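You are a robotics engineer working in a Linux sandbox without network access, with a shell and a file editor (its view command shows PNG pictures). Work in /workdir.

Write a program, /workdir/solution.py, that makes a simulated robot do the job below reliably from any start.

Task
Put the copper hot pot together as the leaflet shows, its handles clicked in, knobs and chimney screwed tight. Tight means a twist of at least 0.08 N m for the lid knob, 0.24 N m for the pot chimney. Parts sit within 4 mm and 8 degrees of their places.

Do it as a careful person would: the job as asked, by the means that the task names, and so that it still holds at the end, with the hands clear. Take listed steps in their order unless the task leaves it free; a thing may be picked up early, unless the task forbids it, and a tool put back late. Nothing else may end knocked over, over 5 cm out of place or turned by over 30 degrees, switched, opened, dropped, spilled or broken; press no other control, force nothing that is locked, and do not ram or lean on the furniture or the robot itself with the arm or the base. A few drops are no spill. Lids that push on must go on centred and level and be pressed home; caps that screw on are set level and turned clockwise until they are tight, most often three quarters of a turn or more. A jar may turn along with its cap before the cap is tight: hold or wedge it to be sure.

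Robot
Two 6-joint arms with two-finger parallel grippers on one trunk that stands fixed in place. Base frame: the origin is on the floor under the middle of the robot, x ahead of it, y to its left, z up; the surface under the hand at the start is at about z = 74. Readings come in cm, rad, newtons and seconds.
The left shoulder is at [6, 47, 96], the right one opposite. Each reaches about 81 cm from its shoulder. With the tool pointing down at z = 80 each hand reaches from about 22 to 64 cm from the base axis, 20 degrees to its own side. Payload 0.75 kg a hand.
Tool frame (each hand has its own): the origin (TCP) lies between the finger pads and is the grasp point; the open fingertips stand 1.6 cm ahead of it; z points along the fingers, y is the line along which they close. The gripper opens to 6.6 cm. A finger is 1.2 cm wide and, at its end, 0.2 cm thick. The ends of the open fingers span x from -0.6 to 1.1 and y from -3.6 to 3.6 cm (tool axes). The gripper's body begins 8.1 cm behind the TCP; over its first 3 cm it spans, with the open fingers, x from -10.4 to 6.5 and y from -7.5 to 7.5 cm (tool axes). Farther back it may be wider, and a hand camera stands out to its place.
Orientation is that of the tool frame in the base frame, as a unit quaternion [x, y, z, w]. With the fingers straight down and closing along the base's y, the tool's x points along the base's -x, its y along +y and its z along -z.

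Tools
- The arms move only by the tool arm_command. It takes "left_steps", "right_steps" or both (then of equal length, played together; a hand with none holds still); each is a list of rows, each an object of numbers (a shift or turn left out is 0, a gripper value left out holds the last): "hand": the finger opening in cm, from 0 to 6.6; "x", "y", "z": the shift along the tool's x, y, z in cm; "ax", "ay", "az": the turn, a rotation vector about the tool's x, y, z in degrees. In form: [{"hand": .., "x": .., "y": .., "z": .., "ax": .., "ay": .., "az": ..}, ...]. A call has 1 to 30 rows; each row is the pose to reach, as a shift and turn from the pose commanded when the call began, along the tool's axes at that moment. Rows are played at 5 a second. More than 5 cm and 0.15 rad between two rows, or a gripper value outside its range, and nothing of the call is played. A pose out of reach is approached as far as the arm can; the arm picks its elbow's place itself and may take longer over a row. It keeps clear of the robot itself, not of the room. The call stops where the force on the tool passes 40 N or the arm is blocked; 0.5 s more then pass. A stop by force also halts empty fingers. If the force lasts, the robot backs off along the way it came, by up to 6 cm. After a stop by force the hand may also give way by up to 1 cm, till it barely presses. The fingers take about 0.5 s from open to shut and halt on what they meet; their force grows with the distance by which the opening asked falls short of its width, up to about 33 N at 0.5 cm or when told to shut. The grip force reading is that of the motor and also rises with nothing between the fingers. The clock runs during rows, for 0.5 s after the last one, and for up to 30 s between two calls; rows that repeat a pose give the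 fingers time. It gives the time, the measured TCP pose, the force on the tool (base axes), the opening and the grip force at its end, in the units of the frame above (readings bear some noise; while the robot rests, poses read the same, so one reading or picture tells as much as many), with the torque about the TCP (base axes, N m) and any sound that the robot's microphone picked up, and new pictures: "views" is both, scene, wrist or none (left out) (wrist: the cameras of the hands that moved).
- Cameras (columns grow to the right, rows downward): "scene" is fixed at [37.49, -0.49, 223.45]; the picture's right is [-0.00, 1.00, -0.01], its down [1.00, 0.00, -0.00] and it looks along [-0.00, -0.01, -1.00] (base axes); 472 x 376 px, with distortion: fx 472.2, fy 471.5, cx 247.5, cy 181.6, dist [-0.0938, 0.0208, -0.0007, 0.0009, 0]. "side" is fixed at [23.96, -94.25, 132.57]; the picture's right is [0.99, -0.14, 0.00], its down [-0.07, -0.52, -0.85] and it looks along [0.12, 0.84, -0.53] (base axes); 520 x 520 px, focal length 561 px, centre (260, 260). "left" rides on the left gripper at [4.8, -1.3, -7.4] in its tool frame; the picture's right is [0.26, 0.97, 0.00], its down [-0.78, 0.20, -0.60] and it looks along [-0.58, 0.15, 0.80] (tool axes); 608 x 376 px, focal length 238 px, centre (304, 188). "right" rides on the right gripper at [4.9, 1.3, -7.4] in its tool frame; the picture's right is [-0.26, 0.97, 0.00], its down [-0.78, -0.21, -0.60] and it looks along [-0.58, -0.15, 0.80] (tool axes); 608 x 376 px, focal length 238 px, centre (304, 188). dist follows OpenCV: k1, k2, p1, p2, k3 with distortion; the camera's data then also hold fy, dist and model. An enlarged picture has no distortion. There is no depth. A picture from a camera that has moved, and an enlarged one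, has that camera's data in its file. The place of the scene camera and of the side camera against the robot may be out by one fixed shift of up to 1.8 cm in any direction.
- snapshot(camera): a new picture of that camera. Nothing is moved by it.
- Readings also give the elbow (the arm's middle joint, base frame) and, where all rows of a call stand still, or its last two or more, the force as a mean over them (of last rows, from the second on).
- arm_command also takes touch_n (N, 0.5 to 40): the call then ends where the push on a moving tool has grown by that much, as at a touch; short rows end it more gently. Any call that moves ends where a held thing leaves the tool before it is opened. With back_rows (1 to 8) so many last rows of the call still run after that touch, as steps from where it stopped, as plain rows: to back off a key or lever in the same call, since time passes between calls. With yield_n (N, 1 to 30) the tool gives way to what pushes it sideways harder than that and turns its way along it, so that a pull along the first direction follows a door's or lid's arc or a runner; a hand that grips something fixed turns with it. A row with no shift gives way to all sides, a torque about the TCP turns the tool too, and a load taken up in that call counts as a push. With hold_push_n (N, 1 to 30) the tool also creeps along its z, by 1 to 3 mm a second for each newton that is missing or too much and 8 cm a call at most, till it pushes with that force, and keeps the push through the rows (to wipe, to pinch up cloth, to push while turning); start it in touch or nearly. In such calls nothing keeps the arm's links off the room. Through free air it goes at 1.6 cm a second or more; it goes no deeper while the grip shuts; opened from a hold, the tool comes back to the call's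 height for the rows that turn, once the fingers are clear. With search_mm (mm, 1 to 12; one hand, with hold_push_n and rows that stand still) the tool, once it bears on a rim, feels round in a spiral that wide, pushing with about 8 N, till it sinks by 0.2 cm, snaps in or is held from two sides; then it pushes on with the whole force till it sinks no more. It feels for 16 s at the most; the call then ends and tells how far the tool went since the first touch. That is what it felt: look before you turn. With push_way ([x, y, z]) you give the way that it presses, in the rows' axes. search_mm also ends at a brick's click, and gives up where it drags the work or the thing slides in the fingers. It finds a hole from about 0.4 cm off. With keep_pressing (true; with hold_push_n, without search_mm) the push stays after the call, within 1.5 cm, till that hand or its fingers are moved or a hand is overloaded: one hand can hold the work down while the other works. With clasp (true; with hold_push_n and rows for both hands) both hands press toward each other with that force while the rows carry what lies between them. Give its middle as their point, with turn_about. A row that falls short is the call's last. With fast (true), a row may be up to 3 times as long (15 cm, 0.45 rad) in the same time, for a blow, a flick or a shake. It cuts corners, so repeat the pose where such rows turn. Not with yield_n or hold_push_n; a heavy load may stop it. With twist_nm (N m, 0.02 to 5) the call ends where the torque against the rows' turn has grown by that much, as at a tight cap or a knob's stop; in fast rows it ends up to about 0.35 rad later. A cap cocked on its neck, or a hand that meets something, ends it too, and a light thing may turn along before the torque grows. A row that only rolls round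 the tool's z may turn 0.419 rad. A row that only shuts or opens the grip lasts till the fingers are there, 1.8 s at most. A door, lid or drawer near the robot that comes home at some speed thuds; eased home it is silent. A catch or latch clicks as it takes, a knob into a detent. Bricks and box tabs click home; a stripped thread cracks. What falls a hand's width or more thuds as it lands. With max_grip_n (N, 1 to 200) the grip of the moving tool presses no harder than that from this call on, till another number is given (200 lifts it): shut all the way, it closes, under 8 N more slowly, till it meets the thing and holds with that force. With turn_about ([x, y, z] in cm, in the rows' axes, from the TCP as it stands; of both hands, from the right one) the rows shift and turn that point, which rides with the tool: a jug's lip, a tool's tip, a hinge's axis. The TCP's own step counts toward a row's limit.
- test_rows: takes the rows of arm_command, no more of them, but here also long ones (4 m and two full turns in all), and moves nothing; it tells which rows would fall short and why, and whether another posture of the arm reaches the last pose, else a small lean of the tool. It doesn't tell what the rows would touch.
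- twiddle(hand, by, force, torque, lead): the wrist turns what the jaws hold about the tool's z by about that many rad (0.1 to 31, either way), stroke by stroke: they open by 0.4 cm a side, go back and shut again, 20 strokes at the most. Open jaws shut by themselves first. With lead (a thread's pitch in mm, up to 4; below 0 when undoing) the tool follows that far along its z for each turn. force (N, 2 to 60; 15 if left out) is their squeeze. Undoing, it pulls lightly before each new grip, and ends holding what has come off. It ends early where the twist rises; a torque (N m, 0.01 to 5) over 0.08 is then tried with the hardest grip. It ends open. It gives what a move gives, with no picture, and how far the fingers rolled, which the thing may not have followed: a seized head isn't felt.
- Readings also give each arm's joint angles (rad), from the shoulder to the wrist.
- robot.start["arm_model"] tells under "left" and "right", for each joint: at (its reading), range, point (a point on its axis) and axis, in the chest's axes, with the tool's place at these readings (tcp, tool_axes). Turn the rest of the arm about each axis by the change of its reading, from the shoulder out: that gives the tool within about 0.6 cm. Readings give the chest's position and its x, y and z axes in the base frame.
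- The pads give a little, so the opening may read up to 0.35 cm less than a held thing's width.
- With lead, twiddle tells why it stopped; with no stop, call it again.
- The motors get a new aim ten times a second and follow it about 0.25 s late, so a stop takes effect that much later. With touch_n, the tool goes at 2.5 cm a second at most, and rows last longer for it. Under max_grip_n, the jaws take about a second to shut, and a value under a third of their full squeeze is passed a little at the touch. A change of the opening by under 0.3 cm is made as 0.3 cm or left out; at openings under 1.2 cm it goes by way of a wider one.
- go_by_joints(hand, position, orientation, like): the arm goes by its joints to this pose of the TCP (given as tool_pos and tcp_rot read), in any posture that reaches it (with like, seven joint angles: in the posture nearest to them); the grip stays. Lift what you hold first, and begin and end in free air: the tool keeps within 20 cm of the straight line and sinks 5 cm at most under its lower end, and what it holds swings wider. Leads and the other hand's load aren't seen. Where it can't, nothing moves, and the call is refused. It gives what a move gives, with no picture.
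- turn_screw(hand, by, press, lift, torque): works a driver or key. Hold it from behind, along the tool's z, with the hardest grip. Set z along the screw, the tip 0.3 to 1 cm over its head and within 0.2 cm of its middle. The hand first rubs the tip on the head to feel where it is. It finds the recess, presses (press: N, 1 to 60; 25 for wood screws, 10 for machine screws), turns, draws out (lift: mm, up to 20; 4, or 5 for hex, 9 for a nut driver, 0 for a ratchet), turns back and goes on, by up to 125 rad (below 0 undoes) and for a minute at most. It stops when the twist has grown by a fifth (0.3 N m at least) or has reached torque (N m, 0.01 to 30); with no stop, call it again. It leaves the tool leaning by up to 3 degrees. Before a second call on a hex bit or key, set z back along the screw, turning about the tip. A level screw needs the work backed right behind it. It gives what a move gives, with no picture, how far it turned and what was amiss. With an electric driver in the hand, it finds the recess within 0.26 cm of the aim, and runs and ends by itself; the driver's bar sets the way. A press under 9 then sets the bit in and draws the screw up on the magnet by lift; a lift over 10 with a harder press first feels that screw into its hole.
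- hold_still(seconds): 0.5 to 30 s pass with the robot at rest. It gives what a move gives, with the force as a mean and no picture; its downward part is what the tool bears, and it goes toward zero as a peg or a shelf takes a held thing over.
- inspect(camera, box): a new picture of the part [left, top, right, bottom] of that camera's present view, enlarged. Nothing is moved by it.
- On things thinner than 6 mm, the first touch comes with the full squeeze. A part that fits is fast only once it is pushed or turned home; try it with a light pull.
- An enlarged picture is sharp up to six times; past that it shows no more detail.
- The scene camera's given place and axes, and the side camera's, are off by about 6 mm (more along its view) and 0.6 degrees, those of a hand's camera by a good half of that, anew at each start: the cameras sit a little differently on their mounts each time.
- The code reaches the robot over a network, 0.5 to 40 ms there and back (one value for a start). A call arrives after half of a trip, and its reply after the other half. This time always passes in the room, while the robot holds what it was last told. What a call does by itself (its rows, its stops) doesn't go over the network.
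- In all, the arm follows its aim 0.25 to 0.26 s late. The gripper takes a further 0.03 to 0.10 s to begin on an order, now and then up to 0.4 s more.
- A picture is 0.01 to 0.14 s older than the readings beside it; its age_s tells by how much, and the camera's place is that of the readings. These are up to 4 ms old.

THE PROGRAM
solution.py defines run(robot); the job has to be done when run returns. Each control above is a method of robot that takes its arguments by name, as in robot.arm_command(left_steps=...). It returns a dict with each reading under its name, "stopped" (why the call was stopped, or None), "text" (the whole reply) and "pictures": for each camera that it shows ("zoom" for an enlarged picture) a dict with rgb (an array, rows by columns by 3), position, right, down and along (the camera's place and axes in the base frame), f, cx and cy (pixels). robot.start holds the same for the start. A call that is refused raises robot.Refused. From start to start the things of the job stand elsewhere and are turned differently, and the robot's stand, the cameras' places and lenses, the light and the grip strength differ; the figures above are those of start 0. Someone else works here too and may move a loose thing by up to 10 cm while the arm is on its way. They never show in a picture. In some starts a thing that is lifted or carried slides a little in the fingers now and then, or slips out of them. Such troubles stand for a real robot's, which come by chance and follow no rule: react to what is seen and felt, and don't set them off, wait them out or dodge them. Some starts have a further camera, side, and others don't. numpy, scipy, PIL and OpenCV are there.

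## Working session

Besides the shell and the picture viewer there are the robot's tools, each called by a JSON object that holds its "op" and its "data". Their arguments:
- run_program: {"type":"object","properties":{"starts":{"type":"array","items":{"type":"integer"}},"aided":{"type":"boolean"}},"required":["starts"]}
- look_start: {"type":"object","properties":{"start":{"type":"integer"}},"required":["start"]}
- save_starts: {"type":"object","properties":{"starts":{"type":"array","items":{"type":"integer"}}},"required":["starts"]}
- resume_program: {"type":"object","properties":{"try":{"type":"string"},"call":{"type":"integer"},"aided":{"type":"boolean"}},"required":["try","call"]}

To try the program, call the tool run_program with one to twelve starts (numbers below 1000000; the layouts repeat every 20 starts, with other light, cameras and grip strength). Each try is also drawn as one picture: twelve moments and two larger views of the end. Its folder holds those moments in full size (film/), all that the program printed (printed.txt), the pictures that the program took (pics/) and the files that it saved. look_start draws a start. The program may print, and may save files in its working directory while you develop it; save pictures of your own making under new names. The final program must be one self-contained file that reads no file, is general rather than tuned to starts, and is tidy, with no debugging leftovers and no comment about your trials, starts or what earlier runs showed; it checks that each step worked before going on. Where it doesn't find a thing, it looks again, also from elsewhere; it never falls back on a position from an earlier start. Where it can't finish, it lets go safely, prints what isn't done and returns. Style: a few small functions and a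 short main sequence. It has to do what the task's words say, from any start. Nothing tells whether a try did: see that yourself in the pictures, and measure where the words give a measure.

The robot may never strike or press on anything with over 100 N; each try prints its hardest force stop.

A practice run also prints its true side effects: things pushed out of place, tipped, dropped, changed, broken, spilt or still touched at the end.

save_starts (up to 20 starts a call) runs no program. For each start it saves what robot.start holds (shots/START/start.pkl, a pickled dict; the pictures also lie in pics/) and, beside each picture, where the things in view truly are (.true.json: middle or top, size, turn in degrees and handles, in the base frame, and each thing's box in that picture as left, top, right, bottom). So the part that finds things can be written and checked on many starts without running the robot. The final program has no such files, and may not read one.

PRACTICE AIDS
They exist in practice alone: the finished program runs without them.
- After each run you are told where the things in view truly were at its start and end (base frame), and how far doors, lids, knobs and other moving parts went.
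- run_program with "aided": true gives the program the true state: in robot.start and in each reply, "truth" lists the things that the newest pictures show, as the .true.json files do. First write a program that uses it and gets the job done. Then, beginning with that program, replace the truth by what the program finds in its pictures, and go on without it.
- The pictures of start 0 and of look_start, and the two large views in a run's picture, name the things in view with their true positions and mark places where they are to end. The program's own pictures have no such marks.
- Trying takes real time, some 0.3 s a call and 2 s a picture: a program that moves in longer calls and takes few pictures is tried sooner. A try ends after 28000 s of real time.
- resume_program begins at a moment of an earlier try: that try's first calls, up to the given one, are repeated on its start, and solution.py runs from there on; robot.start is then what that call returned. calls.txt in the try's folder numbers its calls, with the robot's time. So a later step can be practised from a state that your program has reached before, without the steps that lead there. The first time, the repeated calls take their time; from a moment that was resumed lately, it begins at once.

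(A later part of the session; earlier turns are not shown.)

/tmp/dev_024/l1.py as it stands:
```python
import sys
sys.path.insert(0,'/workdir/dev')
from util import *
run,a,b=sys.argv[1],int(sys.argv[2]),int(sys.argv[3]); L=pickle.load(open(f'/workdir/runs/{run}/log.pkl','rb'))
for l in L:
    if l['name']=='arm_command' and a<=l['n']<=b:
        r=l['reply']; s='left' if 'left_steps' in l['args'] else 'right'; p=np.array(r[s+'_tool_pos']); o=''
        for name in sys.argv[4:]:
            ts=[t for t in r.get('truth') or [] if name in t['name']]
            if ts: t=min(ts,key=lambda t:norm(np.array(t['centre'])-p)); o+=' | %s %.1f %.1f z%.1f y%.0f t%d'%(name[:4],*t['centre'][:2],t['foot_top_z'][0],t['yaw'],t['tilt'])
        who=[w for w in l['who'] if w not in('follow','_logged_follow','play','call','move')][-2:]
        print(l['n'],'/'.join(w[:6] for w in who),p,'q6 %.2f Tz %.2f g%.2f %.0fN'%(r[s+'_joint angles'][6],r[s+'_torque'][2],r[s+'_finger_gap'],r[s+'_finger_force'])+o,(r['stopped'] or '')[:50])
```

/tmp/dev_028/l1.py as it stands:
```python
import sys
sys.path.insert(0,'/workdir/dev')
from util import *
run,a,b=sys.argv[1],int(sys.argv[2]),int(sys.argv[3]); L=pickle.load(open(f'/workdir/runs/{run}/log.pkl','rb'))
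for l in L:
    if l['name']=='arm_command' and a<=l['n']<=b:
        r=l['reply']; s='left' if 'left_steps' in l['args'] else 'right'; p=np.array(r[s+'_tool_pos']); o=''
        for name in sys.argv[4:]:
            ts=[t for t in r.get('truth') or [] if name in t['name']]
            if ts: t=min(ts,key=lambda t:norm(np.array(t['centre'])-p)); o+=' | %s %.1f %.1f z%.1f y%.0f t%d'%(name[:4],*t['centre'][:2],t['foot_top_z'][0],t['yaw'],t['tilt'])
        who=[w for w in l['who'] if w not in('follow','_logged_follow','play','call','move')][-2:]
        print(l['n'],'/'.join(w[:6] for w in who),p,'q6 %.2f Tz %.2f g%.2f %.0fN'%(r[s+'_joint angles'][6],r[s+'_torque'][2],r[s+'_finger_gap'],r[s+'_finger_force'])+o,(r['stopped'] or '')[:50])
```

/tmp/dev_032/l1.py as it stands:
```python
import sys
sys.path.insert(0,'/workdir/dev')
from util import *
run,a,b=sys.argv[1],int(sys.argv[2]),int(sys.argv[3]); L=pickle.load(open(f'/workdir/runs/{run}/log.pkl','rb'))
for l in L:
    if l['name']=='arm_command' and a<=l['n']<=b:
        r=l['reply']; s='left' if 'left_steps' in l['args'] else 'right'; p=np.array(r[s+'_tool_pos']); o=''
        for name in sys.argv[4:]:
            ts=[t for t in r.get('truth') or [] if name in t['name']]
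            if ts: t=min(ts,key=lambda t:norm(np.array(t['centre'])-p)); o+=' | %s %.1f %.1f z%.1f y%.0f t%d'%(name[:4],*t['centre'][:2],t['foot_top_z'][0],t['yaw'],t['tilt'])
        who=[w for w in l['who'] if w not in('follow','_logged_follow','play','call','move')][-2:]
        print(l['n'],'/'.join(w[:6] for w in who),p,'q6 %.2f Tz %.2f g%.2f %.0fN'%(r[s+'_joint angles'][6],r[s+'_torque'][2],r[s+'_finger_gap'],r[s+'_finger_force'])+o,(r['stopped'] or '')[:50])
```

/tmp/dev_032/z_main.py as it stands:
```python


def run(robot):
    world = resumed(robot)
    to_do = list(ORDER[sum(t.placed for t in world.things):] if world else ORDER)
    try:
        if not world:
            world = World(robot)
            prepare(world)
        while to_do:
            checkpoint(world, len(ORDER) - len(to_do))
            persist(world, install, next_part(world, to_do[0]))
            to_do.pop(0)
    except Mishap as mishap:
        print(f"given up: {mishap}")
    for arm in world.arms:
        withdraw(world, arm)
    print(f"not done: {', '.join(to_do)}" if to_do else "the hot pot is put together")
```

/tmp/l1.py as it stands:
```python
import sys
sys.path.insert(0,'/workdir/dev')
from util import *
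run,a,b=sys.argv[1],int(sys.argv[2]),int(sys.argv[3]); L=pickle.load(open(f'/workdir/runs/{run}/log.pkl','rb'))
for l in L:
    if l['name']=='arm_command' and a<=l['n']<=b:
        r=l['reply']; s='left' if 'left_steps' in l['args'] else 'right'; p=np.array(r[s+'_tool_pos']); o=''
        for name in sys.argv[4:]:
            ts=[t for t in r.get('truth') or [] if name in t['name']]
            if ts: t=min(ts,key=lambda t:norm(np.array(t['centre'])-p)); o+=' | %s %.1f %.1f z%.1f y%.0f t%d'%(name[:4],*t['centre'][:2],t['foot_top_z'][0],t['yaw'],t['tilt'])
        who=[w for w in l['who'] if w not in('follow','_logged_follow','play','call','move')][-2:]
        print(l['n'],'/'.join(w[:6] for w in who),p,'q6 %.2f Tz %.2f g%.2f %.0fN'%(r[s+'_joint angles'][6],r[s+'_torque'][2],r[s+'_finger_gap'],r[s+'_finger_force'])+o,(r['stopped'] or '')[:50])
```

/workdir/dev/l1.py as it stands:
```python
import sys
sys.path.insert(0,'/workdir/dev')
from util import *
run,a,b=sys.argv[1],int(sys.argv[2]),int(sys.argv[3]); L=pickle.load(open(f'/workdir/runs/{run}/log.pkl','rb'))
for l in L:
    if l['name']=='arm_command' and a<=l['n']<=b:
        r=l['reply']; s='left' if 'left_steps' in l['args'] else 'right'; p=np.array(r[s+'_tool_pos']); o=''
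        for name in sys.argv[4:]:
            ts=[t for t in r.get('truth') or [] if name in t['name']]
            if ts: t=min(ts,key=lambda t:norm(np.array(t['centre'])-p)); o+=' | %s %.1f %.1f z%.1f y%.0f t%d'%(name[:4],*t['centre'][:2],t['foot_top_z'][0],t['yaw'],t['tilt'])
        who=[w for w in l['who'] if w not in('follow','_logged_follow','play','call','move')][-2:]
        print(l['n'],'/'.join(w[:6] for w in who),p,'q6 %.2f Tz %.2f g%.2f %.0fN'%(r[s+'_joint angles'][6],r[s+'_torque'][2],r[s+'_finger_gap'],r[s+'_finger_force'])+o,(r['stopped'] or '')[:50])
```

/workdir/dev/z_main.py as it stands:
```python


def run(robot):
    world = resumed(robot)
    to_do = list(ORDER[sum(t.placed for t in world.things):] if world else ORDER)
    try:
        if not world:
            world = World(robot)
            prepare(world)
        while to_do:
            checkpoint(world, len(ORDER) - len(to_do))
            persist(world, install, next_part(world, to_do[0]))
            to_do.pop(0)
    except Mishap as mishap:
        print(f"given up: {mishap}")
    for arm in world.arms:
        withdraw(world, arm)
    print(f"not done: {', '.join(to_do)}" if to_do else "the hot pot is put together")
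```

```bash
cd /workdir && python3 dev/est.py 033_start159 75 130 pan | cut -c1-125 | sed 's/bring_i\///; s/others//'; python3 dev/l1.py 033_start159 80 100 "ash pan" | cut -c1-130
```

```text
75 move_po/slide_p/look tray ag 0.00 err [-2.4  2.4 -0.3]  [0.5 3.5] yaw -178/-178 tilt 0/0
80 fetch/take/look tray ag 0.73 err [-2.4  2.7 -0.1]  [0.8 4. ] yaw -178/-178 tilt 0/0
82 fetch/take/look tray ag 0.79 err [-2.4  2.8 -0.1]   yaw -179/-178 tilt 0/0
89 fetch/lift/look left ag 0.76 err [-3.5  1.3  1. ]  [-0.5  3.6] yaw -178/-177 tilt 2/3
92 slide_i/look left ag 0.58 err [-2.7  2.7  0.8]  [-0.3  3.6] yaw -175/-174 tilt 4/4
94 slide_i/look left ag 0.85 err [-1.6  2.4  0.9]  [-0.2  3.7] yaw -174/-174 tilt 10/10
99 slide_i/line_up/look left ag 0.34 err [-1.9  1.9 -0.8]  [-0.3  3.7] yaw -175/-175 tilt 10/10
101 slide_i/line_up/look left ag 0.27 err [-2.1  2.2 -1.2]  [-0.3  3.7] yaw -175/-175 tilt 10/10
104 slide_i/line_up/look left ag 0.32 err [-2.9  1.9 -0.8]  [-0.3  3.7] yaw -175/-175 tilt 10/10
106 <genexp/advance/look left ag 0.84 err [-2.2  2.1  0.1]  [-0.9  0.2] yaw -177/-176 tilt 8/9
111 slide_i/line_up/look left ag 0.42 err [-2.4  1.  -1. ]  [-0.9  0.4] yaw -175/-175 tilt 10/10
114 slide_i/line_up/look left ag 0.40 err [-2.2  0.9 -0.6]  [-1.   0.4] yaw -175/-175 tilt 10/10
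118 slide_i/line_up/look left ag 0.40 err [-1.9 -0.   0.2]  [-1.   0.5] yaw -175/-175 tilt 10/10
120 <genexp/advance/look left ag 0.85 err [-1.7  0.   0.9]  [-0.8  0.5] yaw -176/-175 tilt 10/10
122 <genexp/advance/look left ag 0.84 err [-2.  -0.4  1. ]  [-1.   0.7] yaw -176/-175 tilt 9/10
124 <genexp/advance/look left ag 0.83 err [-1.2 -0.5  1.1]  [-1.1  0.8] yaw -175/-175 tilt 9/10
126 <genexp/advance/look left ag 0.86 err [-1.7 -0.   0.9]  [-0.9  0.8] yaw -176/-175 tilt 3/3
128 <genexp/advance/look left ag 0.64 err [-1.9 -0.5  0.6]  [-1.4 -0. ] yaw -176/-175 tilt 3/2
81 take/reach [31.12 34.42 79.35] q6 -2.19 Tz -0.16 g6.59 0N | ash  31.5 26.0 z74.4 y-178 t0 
83 take/reach [31.19 34.41 79.43] q6 -2.18 Tz -0.14 g3.39 0N | ash  31.5 26.0 z74.4 y-178 t0 
84 take/reach [30.76 33.56 77.29] q6 -2.25 Tz -0.17 g3.39 0N | ash  31.5 26.0 z74.4 y-178 t0 
85 take/reach [31.04 33.55 77.26] q6 -2.25 Tz 0.14 g3.39 0N | ash  31.5 26.0 z74.4 y-178 t0 
86 take/reach [30.74 33.54 77.2 ] q6 -2.27 Tz -0.12 g3.39 0N | ash  31.5 26.0 z74.4 y-178 t0 
87 take/grip [30.75 33.56 77.2 ] q6 -2.27 Tz -0.05 g1.47 33N | ash  31.4 26.0 z74.4 y-177 t0 
88 fetch/lift [30.91 33.66 80.19] q6 -2.15 Tz 0.12 g1.47 33N | ash  31.5 26.2 z75.6 y-177 t3 
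90 slide_/travel [30.99 33.65 81.61] q6 -2.10 Tz 0.14 g1.47 34N | ash  31.6 26.2 z77.1 y-177 t3 
91 slide_/travel [29.95 27.34 81.75] q6 -1.83 Tz -0.06 g1.47 33N | ash  30.9 20.1 z76.8 y-174 t4 
93 slide_/reach [30.11 22.67 80.7 ] q6 -1.75 Tz -0.11 g1.47 33N | ash  31.6 15.6 z75.3 y-174 t10 
95 bring_/slide_ [30.26 20.44 80.14] q6 -1.67 Tz -0.03 g1.47 33N | ash  31.6 13.4 z74.6 y-175 t10 
96 line_u/reach [30.25 20.24 79.81] q6 -1.69 Tz -0.12 g1.47 33N | ash  31.6 13.2 z74.6 y-175 t10 
97 line_u/reach [30.43 20.34 79.97] q6 -1.68 Tz 0.08 g1.47 33N | ash  31.7 13.3 z74.7 y-175 t10 
98 line_u/reach [30.34 20.29 79.81] q6 -1.70 Tz -0.03 g1.47 33N | ash  31.7 13.2 z74.6 y-175 t10 
100 line_u/reach [30.36 20.27 80.  ] q6 -1.68 Tz 0.02 g1.47 33N | ash  31.7 13.2 z74.8 y-175 t10 
```

```bash
cd /workdir; ls dev; wc -l dev/[a-i]_*.py dev/z_main.py; cat dev/g_plan.py dev/h_moves.py
```

```text
__pycache__
a_geom.py
b.sh
b_shapes.py
bias.py
brief.py
build.py
c_vision.py
cal_a.pkl
cal_b.pkl
d_arm.py
drift.py
e_world.py
est.py
f_survey.py
fake.py
fitp.py
fol.py
g_plan.py
h_moves.py
hooks.py
i_steps.py
l1.py
lagdata.pkl
log.py
mounts.pkl
odd.py
old
p_probe3.py
p_zoom.py
pecks.py
placed.py
plot.py
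see.py
sink.py
slid.py
sub.py
t1.py
t2.py
t3.py
t4.py
t5.py
t6.py
t7.py
tlog.py
util.py
z_drop.py
z_main.py
z_p1.py
z_p2.py
z_p3.py
z_res.py
zmiss.py
  156 dev/a_geom.py
   52 dev/b_shapes.py
  163 dev/c_vision.py
  204 dev/d_arm.py
  201 dev/e_world.py
  139 dev/f_survey.py
  102 dev/g_plan.py
  294 dev/h_moves.py
  349 dev/i_steps.py
   18 dev/z_main.py
 1678 total


# ---------------------------------------------------------------- choosing grips and ways

Part = namedtuple("Part", "point width headings depth rest aside", defaults=(0., (0, 0)))
ROUND = range(0, 360, 15)
# Where a part is gripped, its width there, the headings to take it from, how deep it goes into its seat, how far
# above that it may come to rest before it is pressed or screwed home, and how it keeps off the pot's tube on the way.
PARTS = {"pot": Part((0, 0, 14.1), 6.06, range(15, 360, 30), 1.), "pan": Part((0, -7.17, 2.05), 1.6, range(45, 136, 15), 1.),
         "grate": Part((0, 0, 7.2), .96, ROUND, 6.02), "charcoal": Part((0, 0, 6.7), 3.55, range(30, 360, 60), 7.6),
         "divider": Part((0, 0, 4.1), .26, [180], 4.5, aside=(.3, 0)), "handle": Part((0, 0, 5.15), .78, [0, 180], 1.36, .25),
         "lid": Part((0, -6.46, 2.5), .56, ROUND, .9, .15, (0, -.4)), "knob": Part((0, 0, 1.85), 2.76, ROUND, 1.3, .3),
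         "chimney": Part((0, 0, 5.7), 5.06, ROUND, 1.1, .7), "pipe": Part((0, 0, 3.8), 5.06, ROUND, 1.02),
         "cap": Part((0, 0, 2.7), 1.76, ROUND, .75)}
# The least torque (N m) of a tight thread, and the height at which the part is held to turn it.
THREADS = {"knob": (.08, 1.4), "chimney": (.24, 5.7)}
PAD, BACK = at(z=.9), at(z=-4)
PITCHES = (-15, 0, 8, 16, 24, 31, 38, 44)
PLATFORM = lattice([10, 14, 18], span(60, 1.5), [83])


def grips(kind, pitches=PITCHES):
    """The tool's poses in a part's frame."""
    part = PARTS[kind]
    return np.array([hand_pose(np.add(part.point, (0, 0, abs(pitch) / 150)), heading, pitch) @ inv(PAD)
                     for pitch in pitches for heading in part.headings])


def opening(kind):
    return min(6.6, PARTS[kind].width + 1.8)


def obstacles(world, without=()):
    return np.vstack([PLATFORM] + [apply(t.pose, t.shape.cloud) for t in world.things if t not in without])


def crowding(tool, gap, cloud):
    """A cost for points that come near the fingers, the gripper's body or its camera."""
    x, y, z = apply(inv(tool), cloud[norm(cloud - tool[:3, 3], axis=1) < 19]).T
    up, y = np.clip(1.6 - z, 0, 6.4) / 6.4, abs(y)
    fingers = np.max([-.6 - 1.9 * up - x, x - 1.1 - 1.75 * up, y - gap / 2 - .3 - 2.8 * up, gap / 2 - y, z - 1.6], 0)
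    body = np.max([-10.4 - x, x - 6.5, y - 7.5, z + 8.1], 0)
    room = np.min([fingers, body - .4, np.sqrt((x - 4.8) ** 2 + y ** 2 + (z + 8.4) ** 2) - 2.8], initial=9)
    return 6 * max(.8 - room, 0) ** 2 + 30 * max(-room, 0)


def awkwardness(arm, poses):
    """The strain of an array of poses, each different one worked out once."""
    flat_poses = poses.reshape(-1, 4, 4)
    _, first, back = np.unique(np.round(flat_poses * 30).reshape(-1, 16), axis=0, return_index=True, return_inverse=True)
    return arm.strain(flat_poses[first])[back].reshape(poses.shape[:-2])


def choose(world, arm, thing, goals, holds, extra=0.):
    """The cheapest way for an arm to take a thing and bring it to one of the goals: its cost, grip and goal."""
    kind, cloud = thing.kind, obstacles(world, world.family(thing))
    before = at(0, -15, 2) if kind == "pan" else at(z=PARTS[kind].depth + 1.5)
    picks, places = thing.pose @ holds, goals[:, None] @ holds
    slant = (1 + holds[:, 2, 2]) / .075 + 4 * (kind in THREADS) * (holds[:, 2, 2] > -.995)
    cost = (np.maximum(awkwardness(arm, picks), awkwardness(arm, at(z=3) @ picks)) + slant
            + np.maximum(awkwardness(arm, places), awkwardness(arm, (goals @ before)[:, None] @ holds))
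            + .3 * norm((picks - places)[..., :2, 0], axis=-1) + extra)
    best = np.inf, None, None
    for k in np.argsort(cost, axis=None)[:250]:
        g, h = np.unravel_index(k, cost.shape)
        if cost[g, h] >= best[0]:
            break
        total = cost[g, h] + crowding(picks[h], opening(kind), cloud) + crowding(places[g, h], opening(kind) - .8, cloud)
        if total < best[0]:
            best = total, holds[h], goals[g]
    return best


def hand_points(gap):
    """Points on the fingertips and on the underside of the gripper and its camera."""
    return np.vstack([lattice([-.6, 1.1], [-gap / 2, gap / 2], [1.6]), lattice([-2, 2.4], [-gap / 2 - 2, gap / 2 + 2], [-3]),
                      lattice(np.linspace(-10.4, 6.5, 7), np.linspace(-7.5, 7.5, 7), [-8.1]), lattice([3, 7], [-2, 2], [-6])])


def skyline(cloud):
    """A function that gives the greatest height within about 2 cm of places."""
    cell = lambda places: tuple(np.clip(np.round(places[..., :2] + (0, 100)), 0, 199).astype(int).T)
    top = np.full((200, 200), TRAY)
    np.maximum.at(top, cell(cloud), cloud[:, 2])
    top = cv2.dilate(top, cv2.getStructuringElement(cv2.MORPH_ELLIPSE, (5, 5)))
    return lambda places: top[cell(places)].T


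def way_over(world, arm, goal, margin=2.5):
    """Joint angles that take the tool, with what it holds, over everything between it and a pose."""
    load = world.family(arm)[1:]
    points = np.vstack([hand_points(arm.gap)] + [apply(inv(arm.pose) @ t.pose, t.shape.cloud) for t in load])
    end, miss = arm.postures(goal[None])
    if miss[0] > 1:
        raise Mishap(f"a place is out of the {arm.side} arm's reach")
    path = np.vstack([arm.q, arm.line(arm.q, end[0], 30, bool(load))])
    poses = arm.true_chain(path)[0]
    swept = points @ poses[:, :3, :3].transpose(0, 2, 1) + poses[:, None, :3, 3]
    level = poses[:, 2, 3] + np.maximum((skyline(obstacles(world, load))(swept) + margin - swept[..., 2]).max(1), 0)
    level = np.minimum(np.maximum.accumulate(level), np.maximum.accumulate(level[::-1])[::-1])
    poses[:, 2, 3] = (level - .6 * norm(poses[:, None, :2, 3] - poses[:, :2, 3], axis=2)).max(1)
    return arm.solve(poses, path, rounds=6, damping=.3)[0]


# ---------------------------------------------------------------- taking, carrying and letting go

# Spreads of a thing as it is gripped, after it has slid a little or a lot in the fingers, and when it sits askew.
IN_GRIP, SLID = (.08, .03, .08, .5, .7, .5), [(.3, .02, .4, 2, 4, 1), (.5, .02, .8, 4, 15, 5)]
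ASKEW = [(.2, .2, .5, 3, 3, 3), (.6, .6, 2, 10, 10, 10)]
ON_CUT_EDGE = pose((-1.78, 0, .49), (0, 44.3, 0))


def look(world, arm, *sought, about=None):
    """Fits all things to a new picture of a hand's camera, in which the sought ones have to show."""
    view = world.hand_view(arm, about)
    for thing in sought:
        held = thing.carrier is arm
        spreads = SLID if held else ASKEW if thing in world.family(world.pot)[1:] else [flat(.5, 3)]
        if world.spot(view, thing, spreads, arm.pose @ PAD if held else thing.pose) < (.1 if held or thing.confirmed else .25):
            raise Mishap(f"the {thing.kind} is not where it should be")
    world.refine(view, world.things, [(thing, world.family(thing), 1000) for thing in sought])
    return view


def focus(thing):
    """Where a close look at a part goes; a lid needs the whole picture."""
    return None if thing.kind == "lid" else apply(thing.pose, thing.shape.middle)


def travel(world, arm, goal, speed=16.):
    """Goes up, over everything and down to a pose."""
    path = way_over(world, arm, goal)
    top, end = arm.true_chain(path[[0, -1]])[0]
    if top[2, 3] > arm.pose[2, 3] + .5:
        arm.follow(arm.line(arm.q, path[0], 4), 8., rest=1)
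    if not arm.in_step:
        with suppress(Mishap):
            arm.swing_to(arm.aim)
    arm.trim = 0.
    arm.follow(path[1:], speed, rest=1)
    if norm(arm.pose[:2, 3] - end[:2, 3]) > 2.5:
        raise Mishap(f"the {arm.side} hand met something on its way")
    if norm(arm.pose[:3, 3] - goal[:3, 3]) > .5:
        arm.move(goal, speed=7.)


def parking_place(arm):
    """Over the robot's stand, out of the way and out of the scene camera's sight."""
    side = np.sign(arm.shoulder[1])
    return hand_pose((11, 27 * side, 105), -90 * side)


def park(world, arm):
    if norm((arm.pose - parking_place(arm))[:2, 3]) > 5:
        travel(world, arm, parking_place(arm), 24.)


def held_by(world, arm):
    return next((thing for thing in world.things if thing.carrier is arm), None)


def free_arms(world):
    return [arm for arm in world.arms if not held_by(world, arm)]


def go_to_see(world, T, back, height, headings):
    """Takes the hand that gets there most easily to where its camera sees a place along one of the headings."""
    tries = [(arm, T @ at(yaw=heading) @ hand_pose((-back, 0, height))) for arm in free_arms(world) for heading in headings]
    arm, goal = min(tries, key=lambda one: one[0].strain(one[1][None])[0])
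    park(world, world.other(arm))
    travel(world, arm, goal)
    return arm


def best_arm(world, thing, *plans):
    """The free arm, grip and goal that suit one of the plans best; the other arm makes way."""
    tries = [(arm, *choose(world, arm, thing, *plan)) for arm in free_arms(world) for plan in plans]
    arm, _, hold, goal = min(tries, key=lambda one: one[1])
    park(world, world.other(arm))
    return arm, hold, goal


def holds(arm, thing):
    return -.45 < arm.gap - PARTS[thing.kind].width < .3 and arm.gap > .08


def take(world, arm, thing, hold):
    """Grips a thing."""
    near = lambda: thing.pose @ hold @ at(z=-2.4)
    travel(world, arm, thing.pose @ hold @ BACK)
    look(world, arm, thing)
    arm.reach(near(), within=.2, tries=2)
    look(world, arm, thing, about=apply(thing.pose, PARTS[thing.kind].point))
    arm.reach(near(), within=.15, tries=2, hand=opening(thing.kind))
    if arm.reach(thing.pose @ hold, speed=4., within=.12, tries=3) > .35:
        raise Mishap(f"the fingers do not get round the {thing.kind}")
    arm.grip(0, rest=5)
    if not holds(arm, thing):
        raise Mishap(f"the fingers closed to {arm.gap:.2f} cm on the {thing.kind}")
    if thing.carrier:
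        world.blur(thing.carrier, flat(.08, .3))
    if thing.home is None:
        thing.home = thing.pose
    off = inv(arm.pose) @ thing.pose @ hold
    centred = pose(off[:3, 3] * (1, 0, 1), turn_of(off) * (0, 1, 0))
    world.hand_over(thing, arm, arm.pose @ centred @ inv(hold), IN_GRIP, arm.pose @ PAD)


def lift(world, arm, thing):
    """Draws a gripped part straight up, out of its holder, and sees how it lies in the fingers."""
    world.left.clicked = world.right.clicked = False
    arm.move(at(z=3) @ arm.pose, speed=4.)
    look(world, arm, thing, about=focus(thing))


def let_go(world, arm, thing, carrier, T):
    """Opens the fingers and draws them back; the thing is then at T."""
    arm.play(arm.at_ease()[None], 1)
    arm.grip(min(6.6, PARTS[thing.kind].width + 1), rest=3)
    world.hand_over(thing, carrier, T, (.15, .15, .1, .7, .7, 1.5) if carrier else flat(.15, 1.5))
    thing.confirmed = arm.in_step = False
    arm.move(arm.pose @ BACK, speed=6.)
    arm.grip(6.6)


def tool_for(thing, T):
    """The tool's pose that brings a held thing to T."""
    return T @ inv(thing.local)


def put_down(world, arm, thing, goal):
    travel(world, arm, tool_for(thing, goal @ at(z=3)))
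    look(world, arm)
    arm.reach(tool_for(thing, goal @ at(z=.5)), within=.25, speed=5., tries=2)
    arm.move(tool_for(thing, goal @ at(z=-.2)), speed=2.)
    let_go(world, arm, thing, None, upright(thing.pose, goal[2, 3]))


# ---------------------------------------------------------------- first looks

def calibrate(world, arm):
    """Learns how a hand and its camera really stand, from its fingers and from the tray on its side."""
    tray = min(world.all("tray"), key=lambda t: abs(t.pose[1, 3] - arm.shoulder[1]))
    travel(world, arm, hand_pose((tray.pose[0, 3] - 14, tray.pose[1, 3], 96)))
    view = world.hand_view(arm)
    world.refine(view, [arm.fingers], [(arm.fingers, [arm.fingers], 600)], (6, 4, 3))
    world.refine(view, world.things, [(tray, world.things, 5000)])
    travel(world, arm, hand_pose((tray.pose[0, 3] - 4, tray.pose[1, 3], 93), 90 * np.sign(arm.shoulder[1])))
    world.refine(world.hand_view(arm), [arm.fingers] + world.things, [(tray, world.things, 1500)])


def find_door(world):
    """From above the pot looks the same both ways round; a look under its bowl tells where the door is."""
    pot = world.pot
    arm = go_to_see(world, pot.pose, 20, 14, (90, 270))
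    if (inv(pot.pose) @ arm.pose)[1, 3] > 0:
        world.flip(pot)
    view = look(world, arm, pot)
    marks = view.outline(pot.shape, pot.pose, [view.solid(pot.shape, pot.pose)], 1.)
    rails = marks[(marks[:, 0, 2] < 1.2) & (abs(marks[:, 0, 0]) < 2.7) & (abs(marks[:, 1, 1] - marks[:, 0, 1]) > .049)]
    score = view.agreement(rails, np.array([pot.pose @ at(yaw=yaw) for yaw in span(2, .5)])).max()
    mark('door', score=score)
    if score < 0:
        world.flip(pot)


def views_of(world, T, half, top):
    """Pictures of a place: from above and then, as long as more are wanted, from a hand on two sides."""
    yield world.overhead_view(T, half)
    for headings in ((0, 180), (90, 270)):
        yield world.hand_view(go_to_see(world, at(*T[:3, 3]), 14 + top / 2, 22, headings))


def find_the_rest(world):
    """Looks again for the parts that have not shown."""
    for tray in world.all("tray"):
        views = views_of(world, tray.pose, (18, 17), 2)
        while missing(world) and (view := next(views, None)):
            find_parts(world, [view], [tray])
            world.refine(view, world.things, reaches=(2, 2))
    if missing(world):
        raise Mishap(f"not to be found: {', '.join(missing(world))}")


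def find_again(world, thing):
    """Finds a thing that may have been moved or dropped."""
    half, T = 13 + thing.shape.radius, upright(thing.pose, TABLE if thing is world.pot else TRAY)
    whole = Shape(*[put((t.shape.points, t.shape.faces), inv(thing.pose) @ t.pose) for t in world.family(thing)])
    others = [t for t in world.things if t not in world.family(thing) and t.carrier not in world.arms and t.kind != "tray"]
    for view in views_of(world, T, (half, half), whole.points[:, 2].max()):
        score, found = max(candidates(without(view, others), thing.kind, T, (12, 12), 3, shape=whole), key=lambda one: one[0])
        mark('again', kind=thing.kind, score=score, by=(inv(T) @ found)[:2, 3], yaw=yaw_of(inv(T) @ found))
        if score > .25:
            break
    else:
        raise Mishap(f"the {thing.kind} is not to be found")
    period = TURNS.get(thing.kind, (1e-3,))[0]
    trays = [tray for tray in world.all("tray") if (abs(apply(inv(tray.pose), found[:3, 3])[:2]) < (17, 16)).all()]
    found = at(*found[:2, 3], TRAY if trays else TABLE, yaw_of(T) + wrap(yaw_of(found) - yaw_of(T), period))
    thing.confirmed = norm(found[:2, 3] - T[:2, 3]) < .8
    world.hand_over(thing, trays[0] if trays else None, found, flat(1, 4))
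    if thing is world.pot:
        world.scan_yaw(view, thing, 60)
    world.refine(view, world.things, reaches=(2, 2))
    world.blur(thing, flat(.15, 1))


def size_up(world, thing):
    """Looks from two sides at a part that has fallen: it may stand raised or askew, a divider on its cut edge."""
    T, family, views, found = thing.pose, world.family(thing), Views(), []
    for headings in ((90, 270), (0, 180)):
        arm = go_to_see(world, T @ at(*thing.shape.middle[:2]), 5, thing.shape.middle[2] + thing.shape.radius + 5, headings)
        views.append(world.hand_view(arm))
        world.refine(views[-1], [t for t in world.things if t not in family])
        views[-1].eye = Thing("camera", views[-1].camera)
    stances = [(np.eye(4), flat(.6, 3), .1), (at(z=.7), (.6, .6, .6, 6, 6, 3), 0)]
    for stance, spread, favour in stances + [(ON_CUT_EDGE, (1, .5, .05, 1.5, 1, 3), .05)] * (thing.kind == "divider"):
        world.hand_over(thing, thing.carrier, T @ stance, spread)
        marks = [apply(stance, world.marks_of(view, thing, family)) for view in views]
        motion = views.search(marks, T, np.diag(spread) ** 2, 3000)
        best = T @ pose(motion[:3], motion[3:])
        found.append((views.agreement(marks, best[None])[0] + favour, best @ stance, np.multiply(spread, .3)))
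    score, best, spread = max(found, key=lambda one: one[0])
    mark('stance', kind=thing.kind, scores=np.array([one[0] for one in found]), z=best[2, 3] - T[2, 3], tilt=tilt_of(best))
    if score < .35:
        raise Mishap(f"the {thing.kind} does not stand")
    world.hand_over(thing, thing.carrier, best, spread, upright(best, best[2, 3]))


# ---------------------------------------------------------------- the pot's place

def work_place(world):
    """A place between the trays, near the table's front, that both arms reach and where the pot can turn."""
    rims = np.vstack([apply(tray.pose, tray.shape.cloud) for tray in world.all("tray")])
    places = lattice([max(world.front + 9.5, 31.5)], span(20, .25), [TABLE])
    room = norm(places[:, None, :2] - rims[:, :2], axis=2).min(1)
    left, right = [norm(places[:, :2] - arm.shoulder[:2], axis=1) for arm in world.arms]
    return places[np.argmin(abs(left - right - 8) + 20 * np.maximum(14.1 - room, 0))]


def steady(tools, way):
    """Whether the pot can be drawn straight along a way. It tips unless that is the line on which the fingers close."""
    return abs(tools[..., :3, 1] @ way) > .8 * norm(way)


def move_pot(world, yaw):
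    """Brings the pot to the work place and turns it to a yaw, in as many grips as that takes."""
    pot, place, short = world.pot, work_place(world), np.arange(-180, 180, 15)
    for _ in range(6):
        way = place - pot.pose[:3, 3]
        if norm(way) < 2 and abs(wrap(yaw_of(pot.pose) - yaw)) < 7:
            return
        slow = lambda holds: 4 * (norm(way) > 3) * ~steady(pot.pose @ holds, way)
        low, any_pitch = grips("pot", (0, 8, 16)), grips("pot")
        turned = np.array([at(*place, yaw + one) for one in short]), low, slow(low) + (4 * (short != 0) + abs(short) / 45)[:, None]
        drawn = at(*place, yaw_of(pot.pose))[None], any_pitch, slow(any_pitch) + (9 if norm(way) > 3 else 99)
        arm, hold, goal = best_arm(world, pot, turned, drawn)
        take(world, arm, pot, hold)
        slide_pot(world, arm, goal)
    raise Mishap("the pot does not get to the work place")


def walk(arm, way, turn):
    """Shifts and turns the gripped pot while pushing it to and fro; so it neither tips nor slips in the fingers."""
    centre, start = apply(arm.pose, PAD[:3, 3]), arm.pose
    count = int(max(abs(turn) / 10, norm(way) / .7)) + 2
    for k in range(1, count + 2):
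        side, share = (-1) ** k, min(k / count, 1)
        T = at(*centre + share * way, share * turn) @ pose(-centre) @ start
        arm.move(T @ at(y=1.5 * side * (k <= count)), speed=5., rest=2 * (k > count), push=1.8 * side * T[:3, 1])


def slide_pot(world, arm, goal):
    """Slides the gripped pot to a place, then turns it. It is too heavy to lift, and it lags behind the fingers."""
    pot = world.pot
    for stage in range(9):
        now = upright(pot.pose, TABLE)
        way, turn = (goal - now)[:3, 3], yaw_of(inv(now) @ goal)
        crept = norm(apply(inv(PAD) @ pot.local, PARTS["pot"].point)) > .45 or tilt_of(pot.pose) > 2.5
        far = norm(way) > 3
        end = (pose(way) if far else goal @ inv(now)) @ arm.pose
        if stage and (crept or norm(way) < 1.2 and abs(turn) < 5) or arm.strain(end[None])[0] > 25:
            break
        if far and steady(arm.pose, way):
            arm.move(end, speed=5., push=1.8 * way / norm(way))
        elif far:
            walk(arm, way * min(1, 7 / norm(way)), 0)
        else:
            rolled = np.degrees(arm.q[5] - arm.postures(end[None])[0][0, 5]) * arm.clockwise
            walk(arm, way, np.clip(rolled + wrap(turn - rolled), -95, 95))
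        world.hand_over(pot, arm, upright(pot.pose, TABLE), (.3, .1, .2, .7, 2, 2), arm.pose @ PAD)
        view = world.hand_view(arm)
        world.scan_yaw(view, pot, 15 if far else 45)
        world.refine(view, world.family(pot), [(pot, world.family(pot), 2500)])
    let_go(world, arm, pot, None, upright(pot.pose, TABLE))
    look(world, arm, pot)
```

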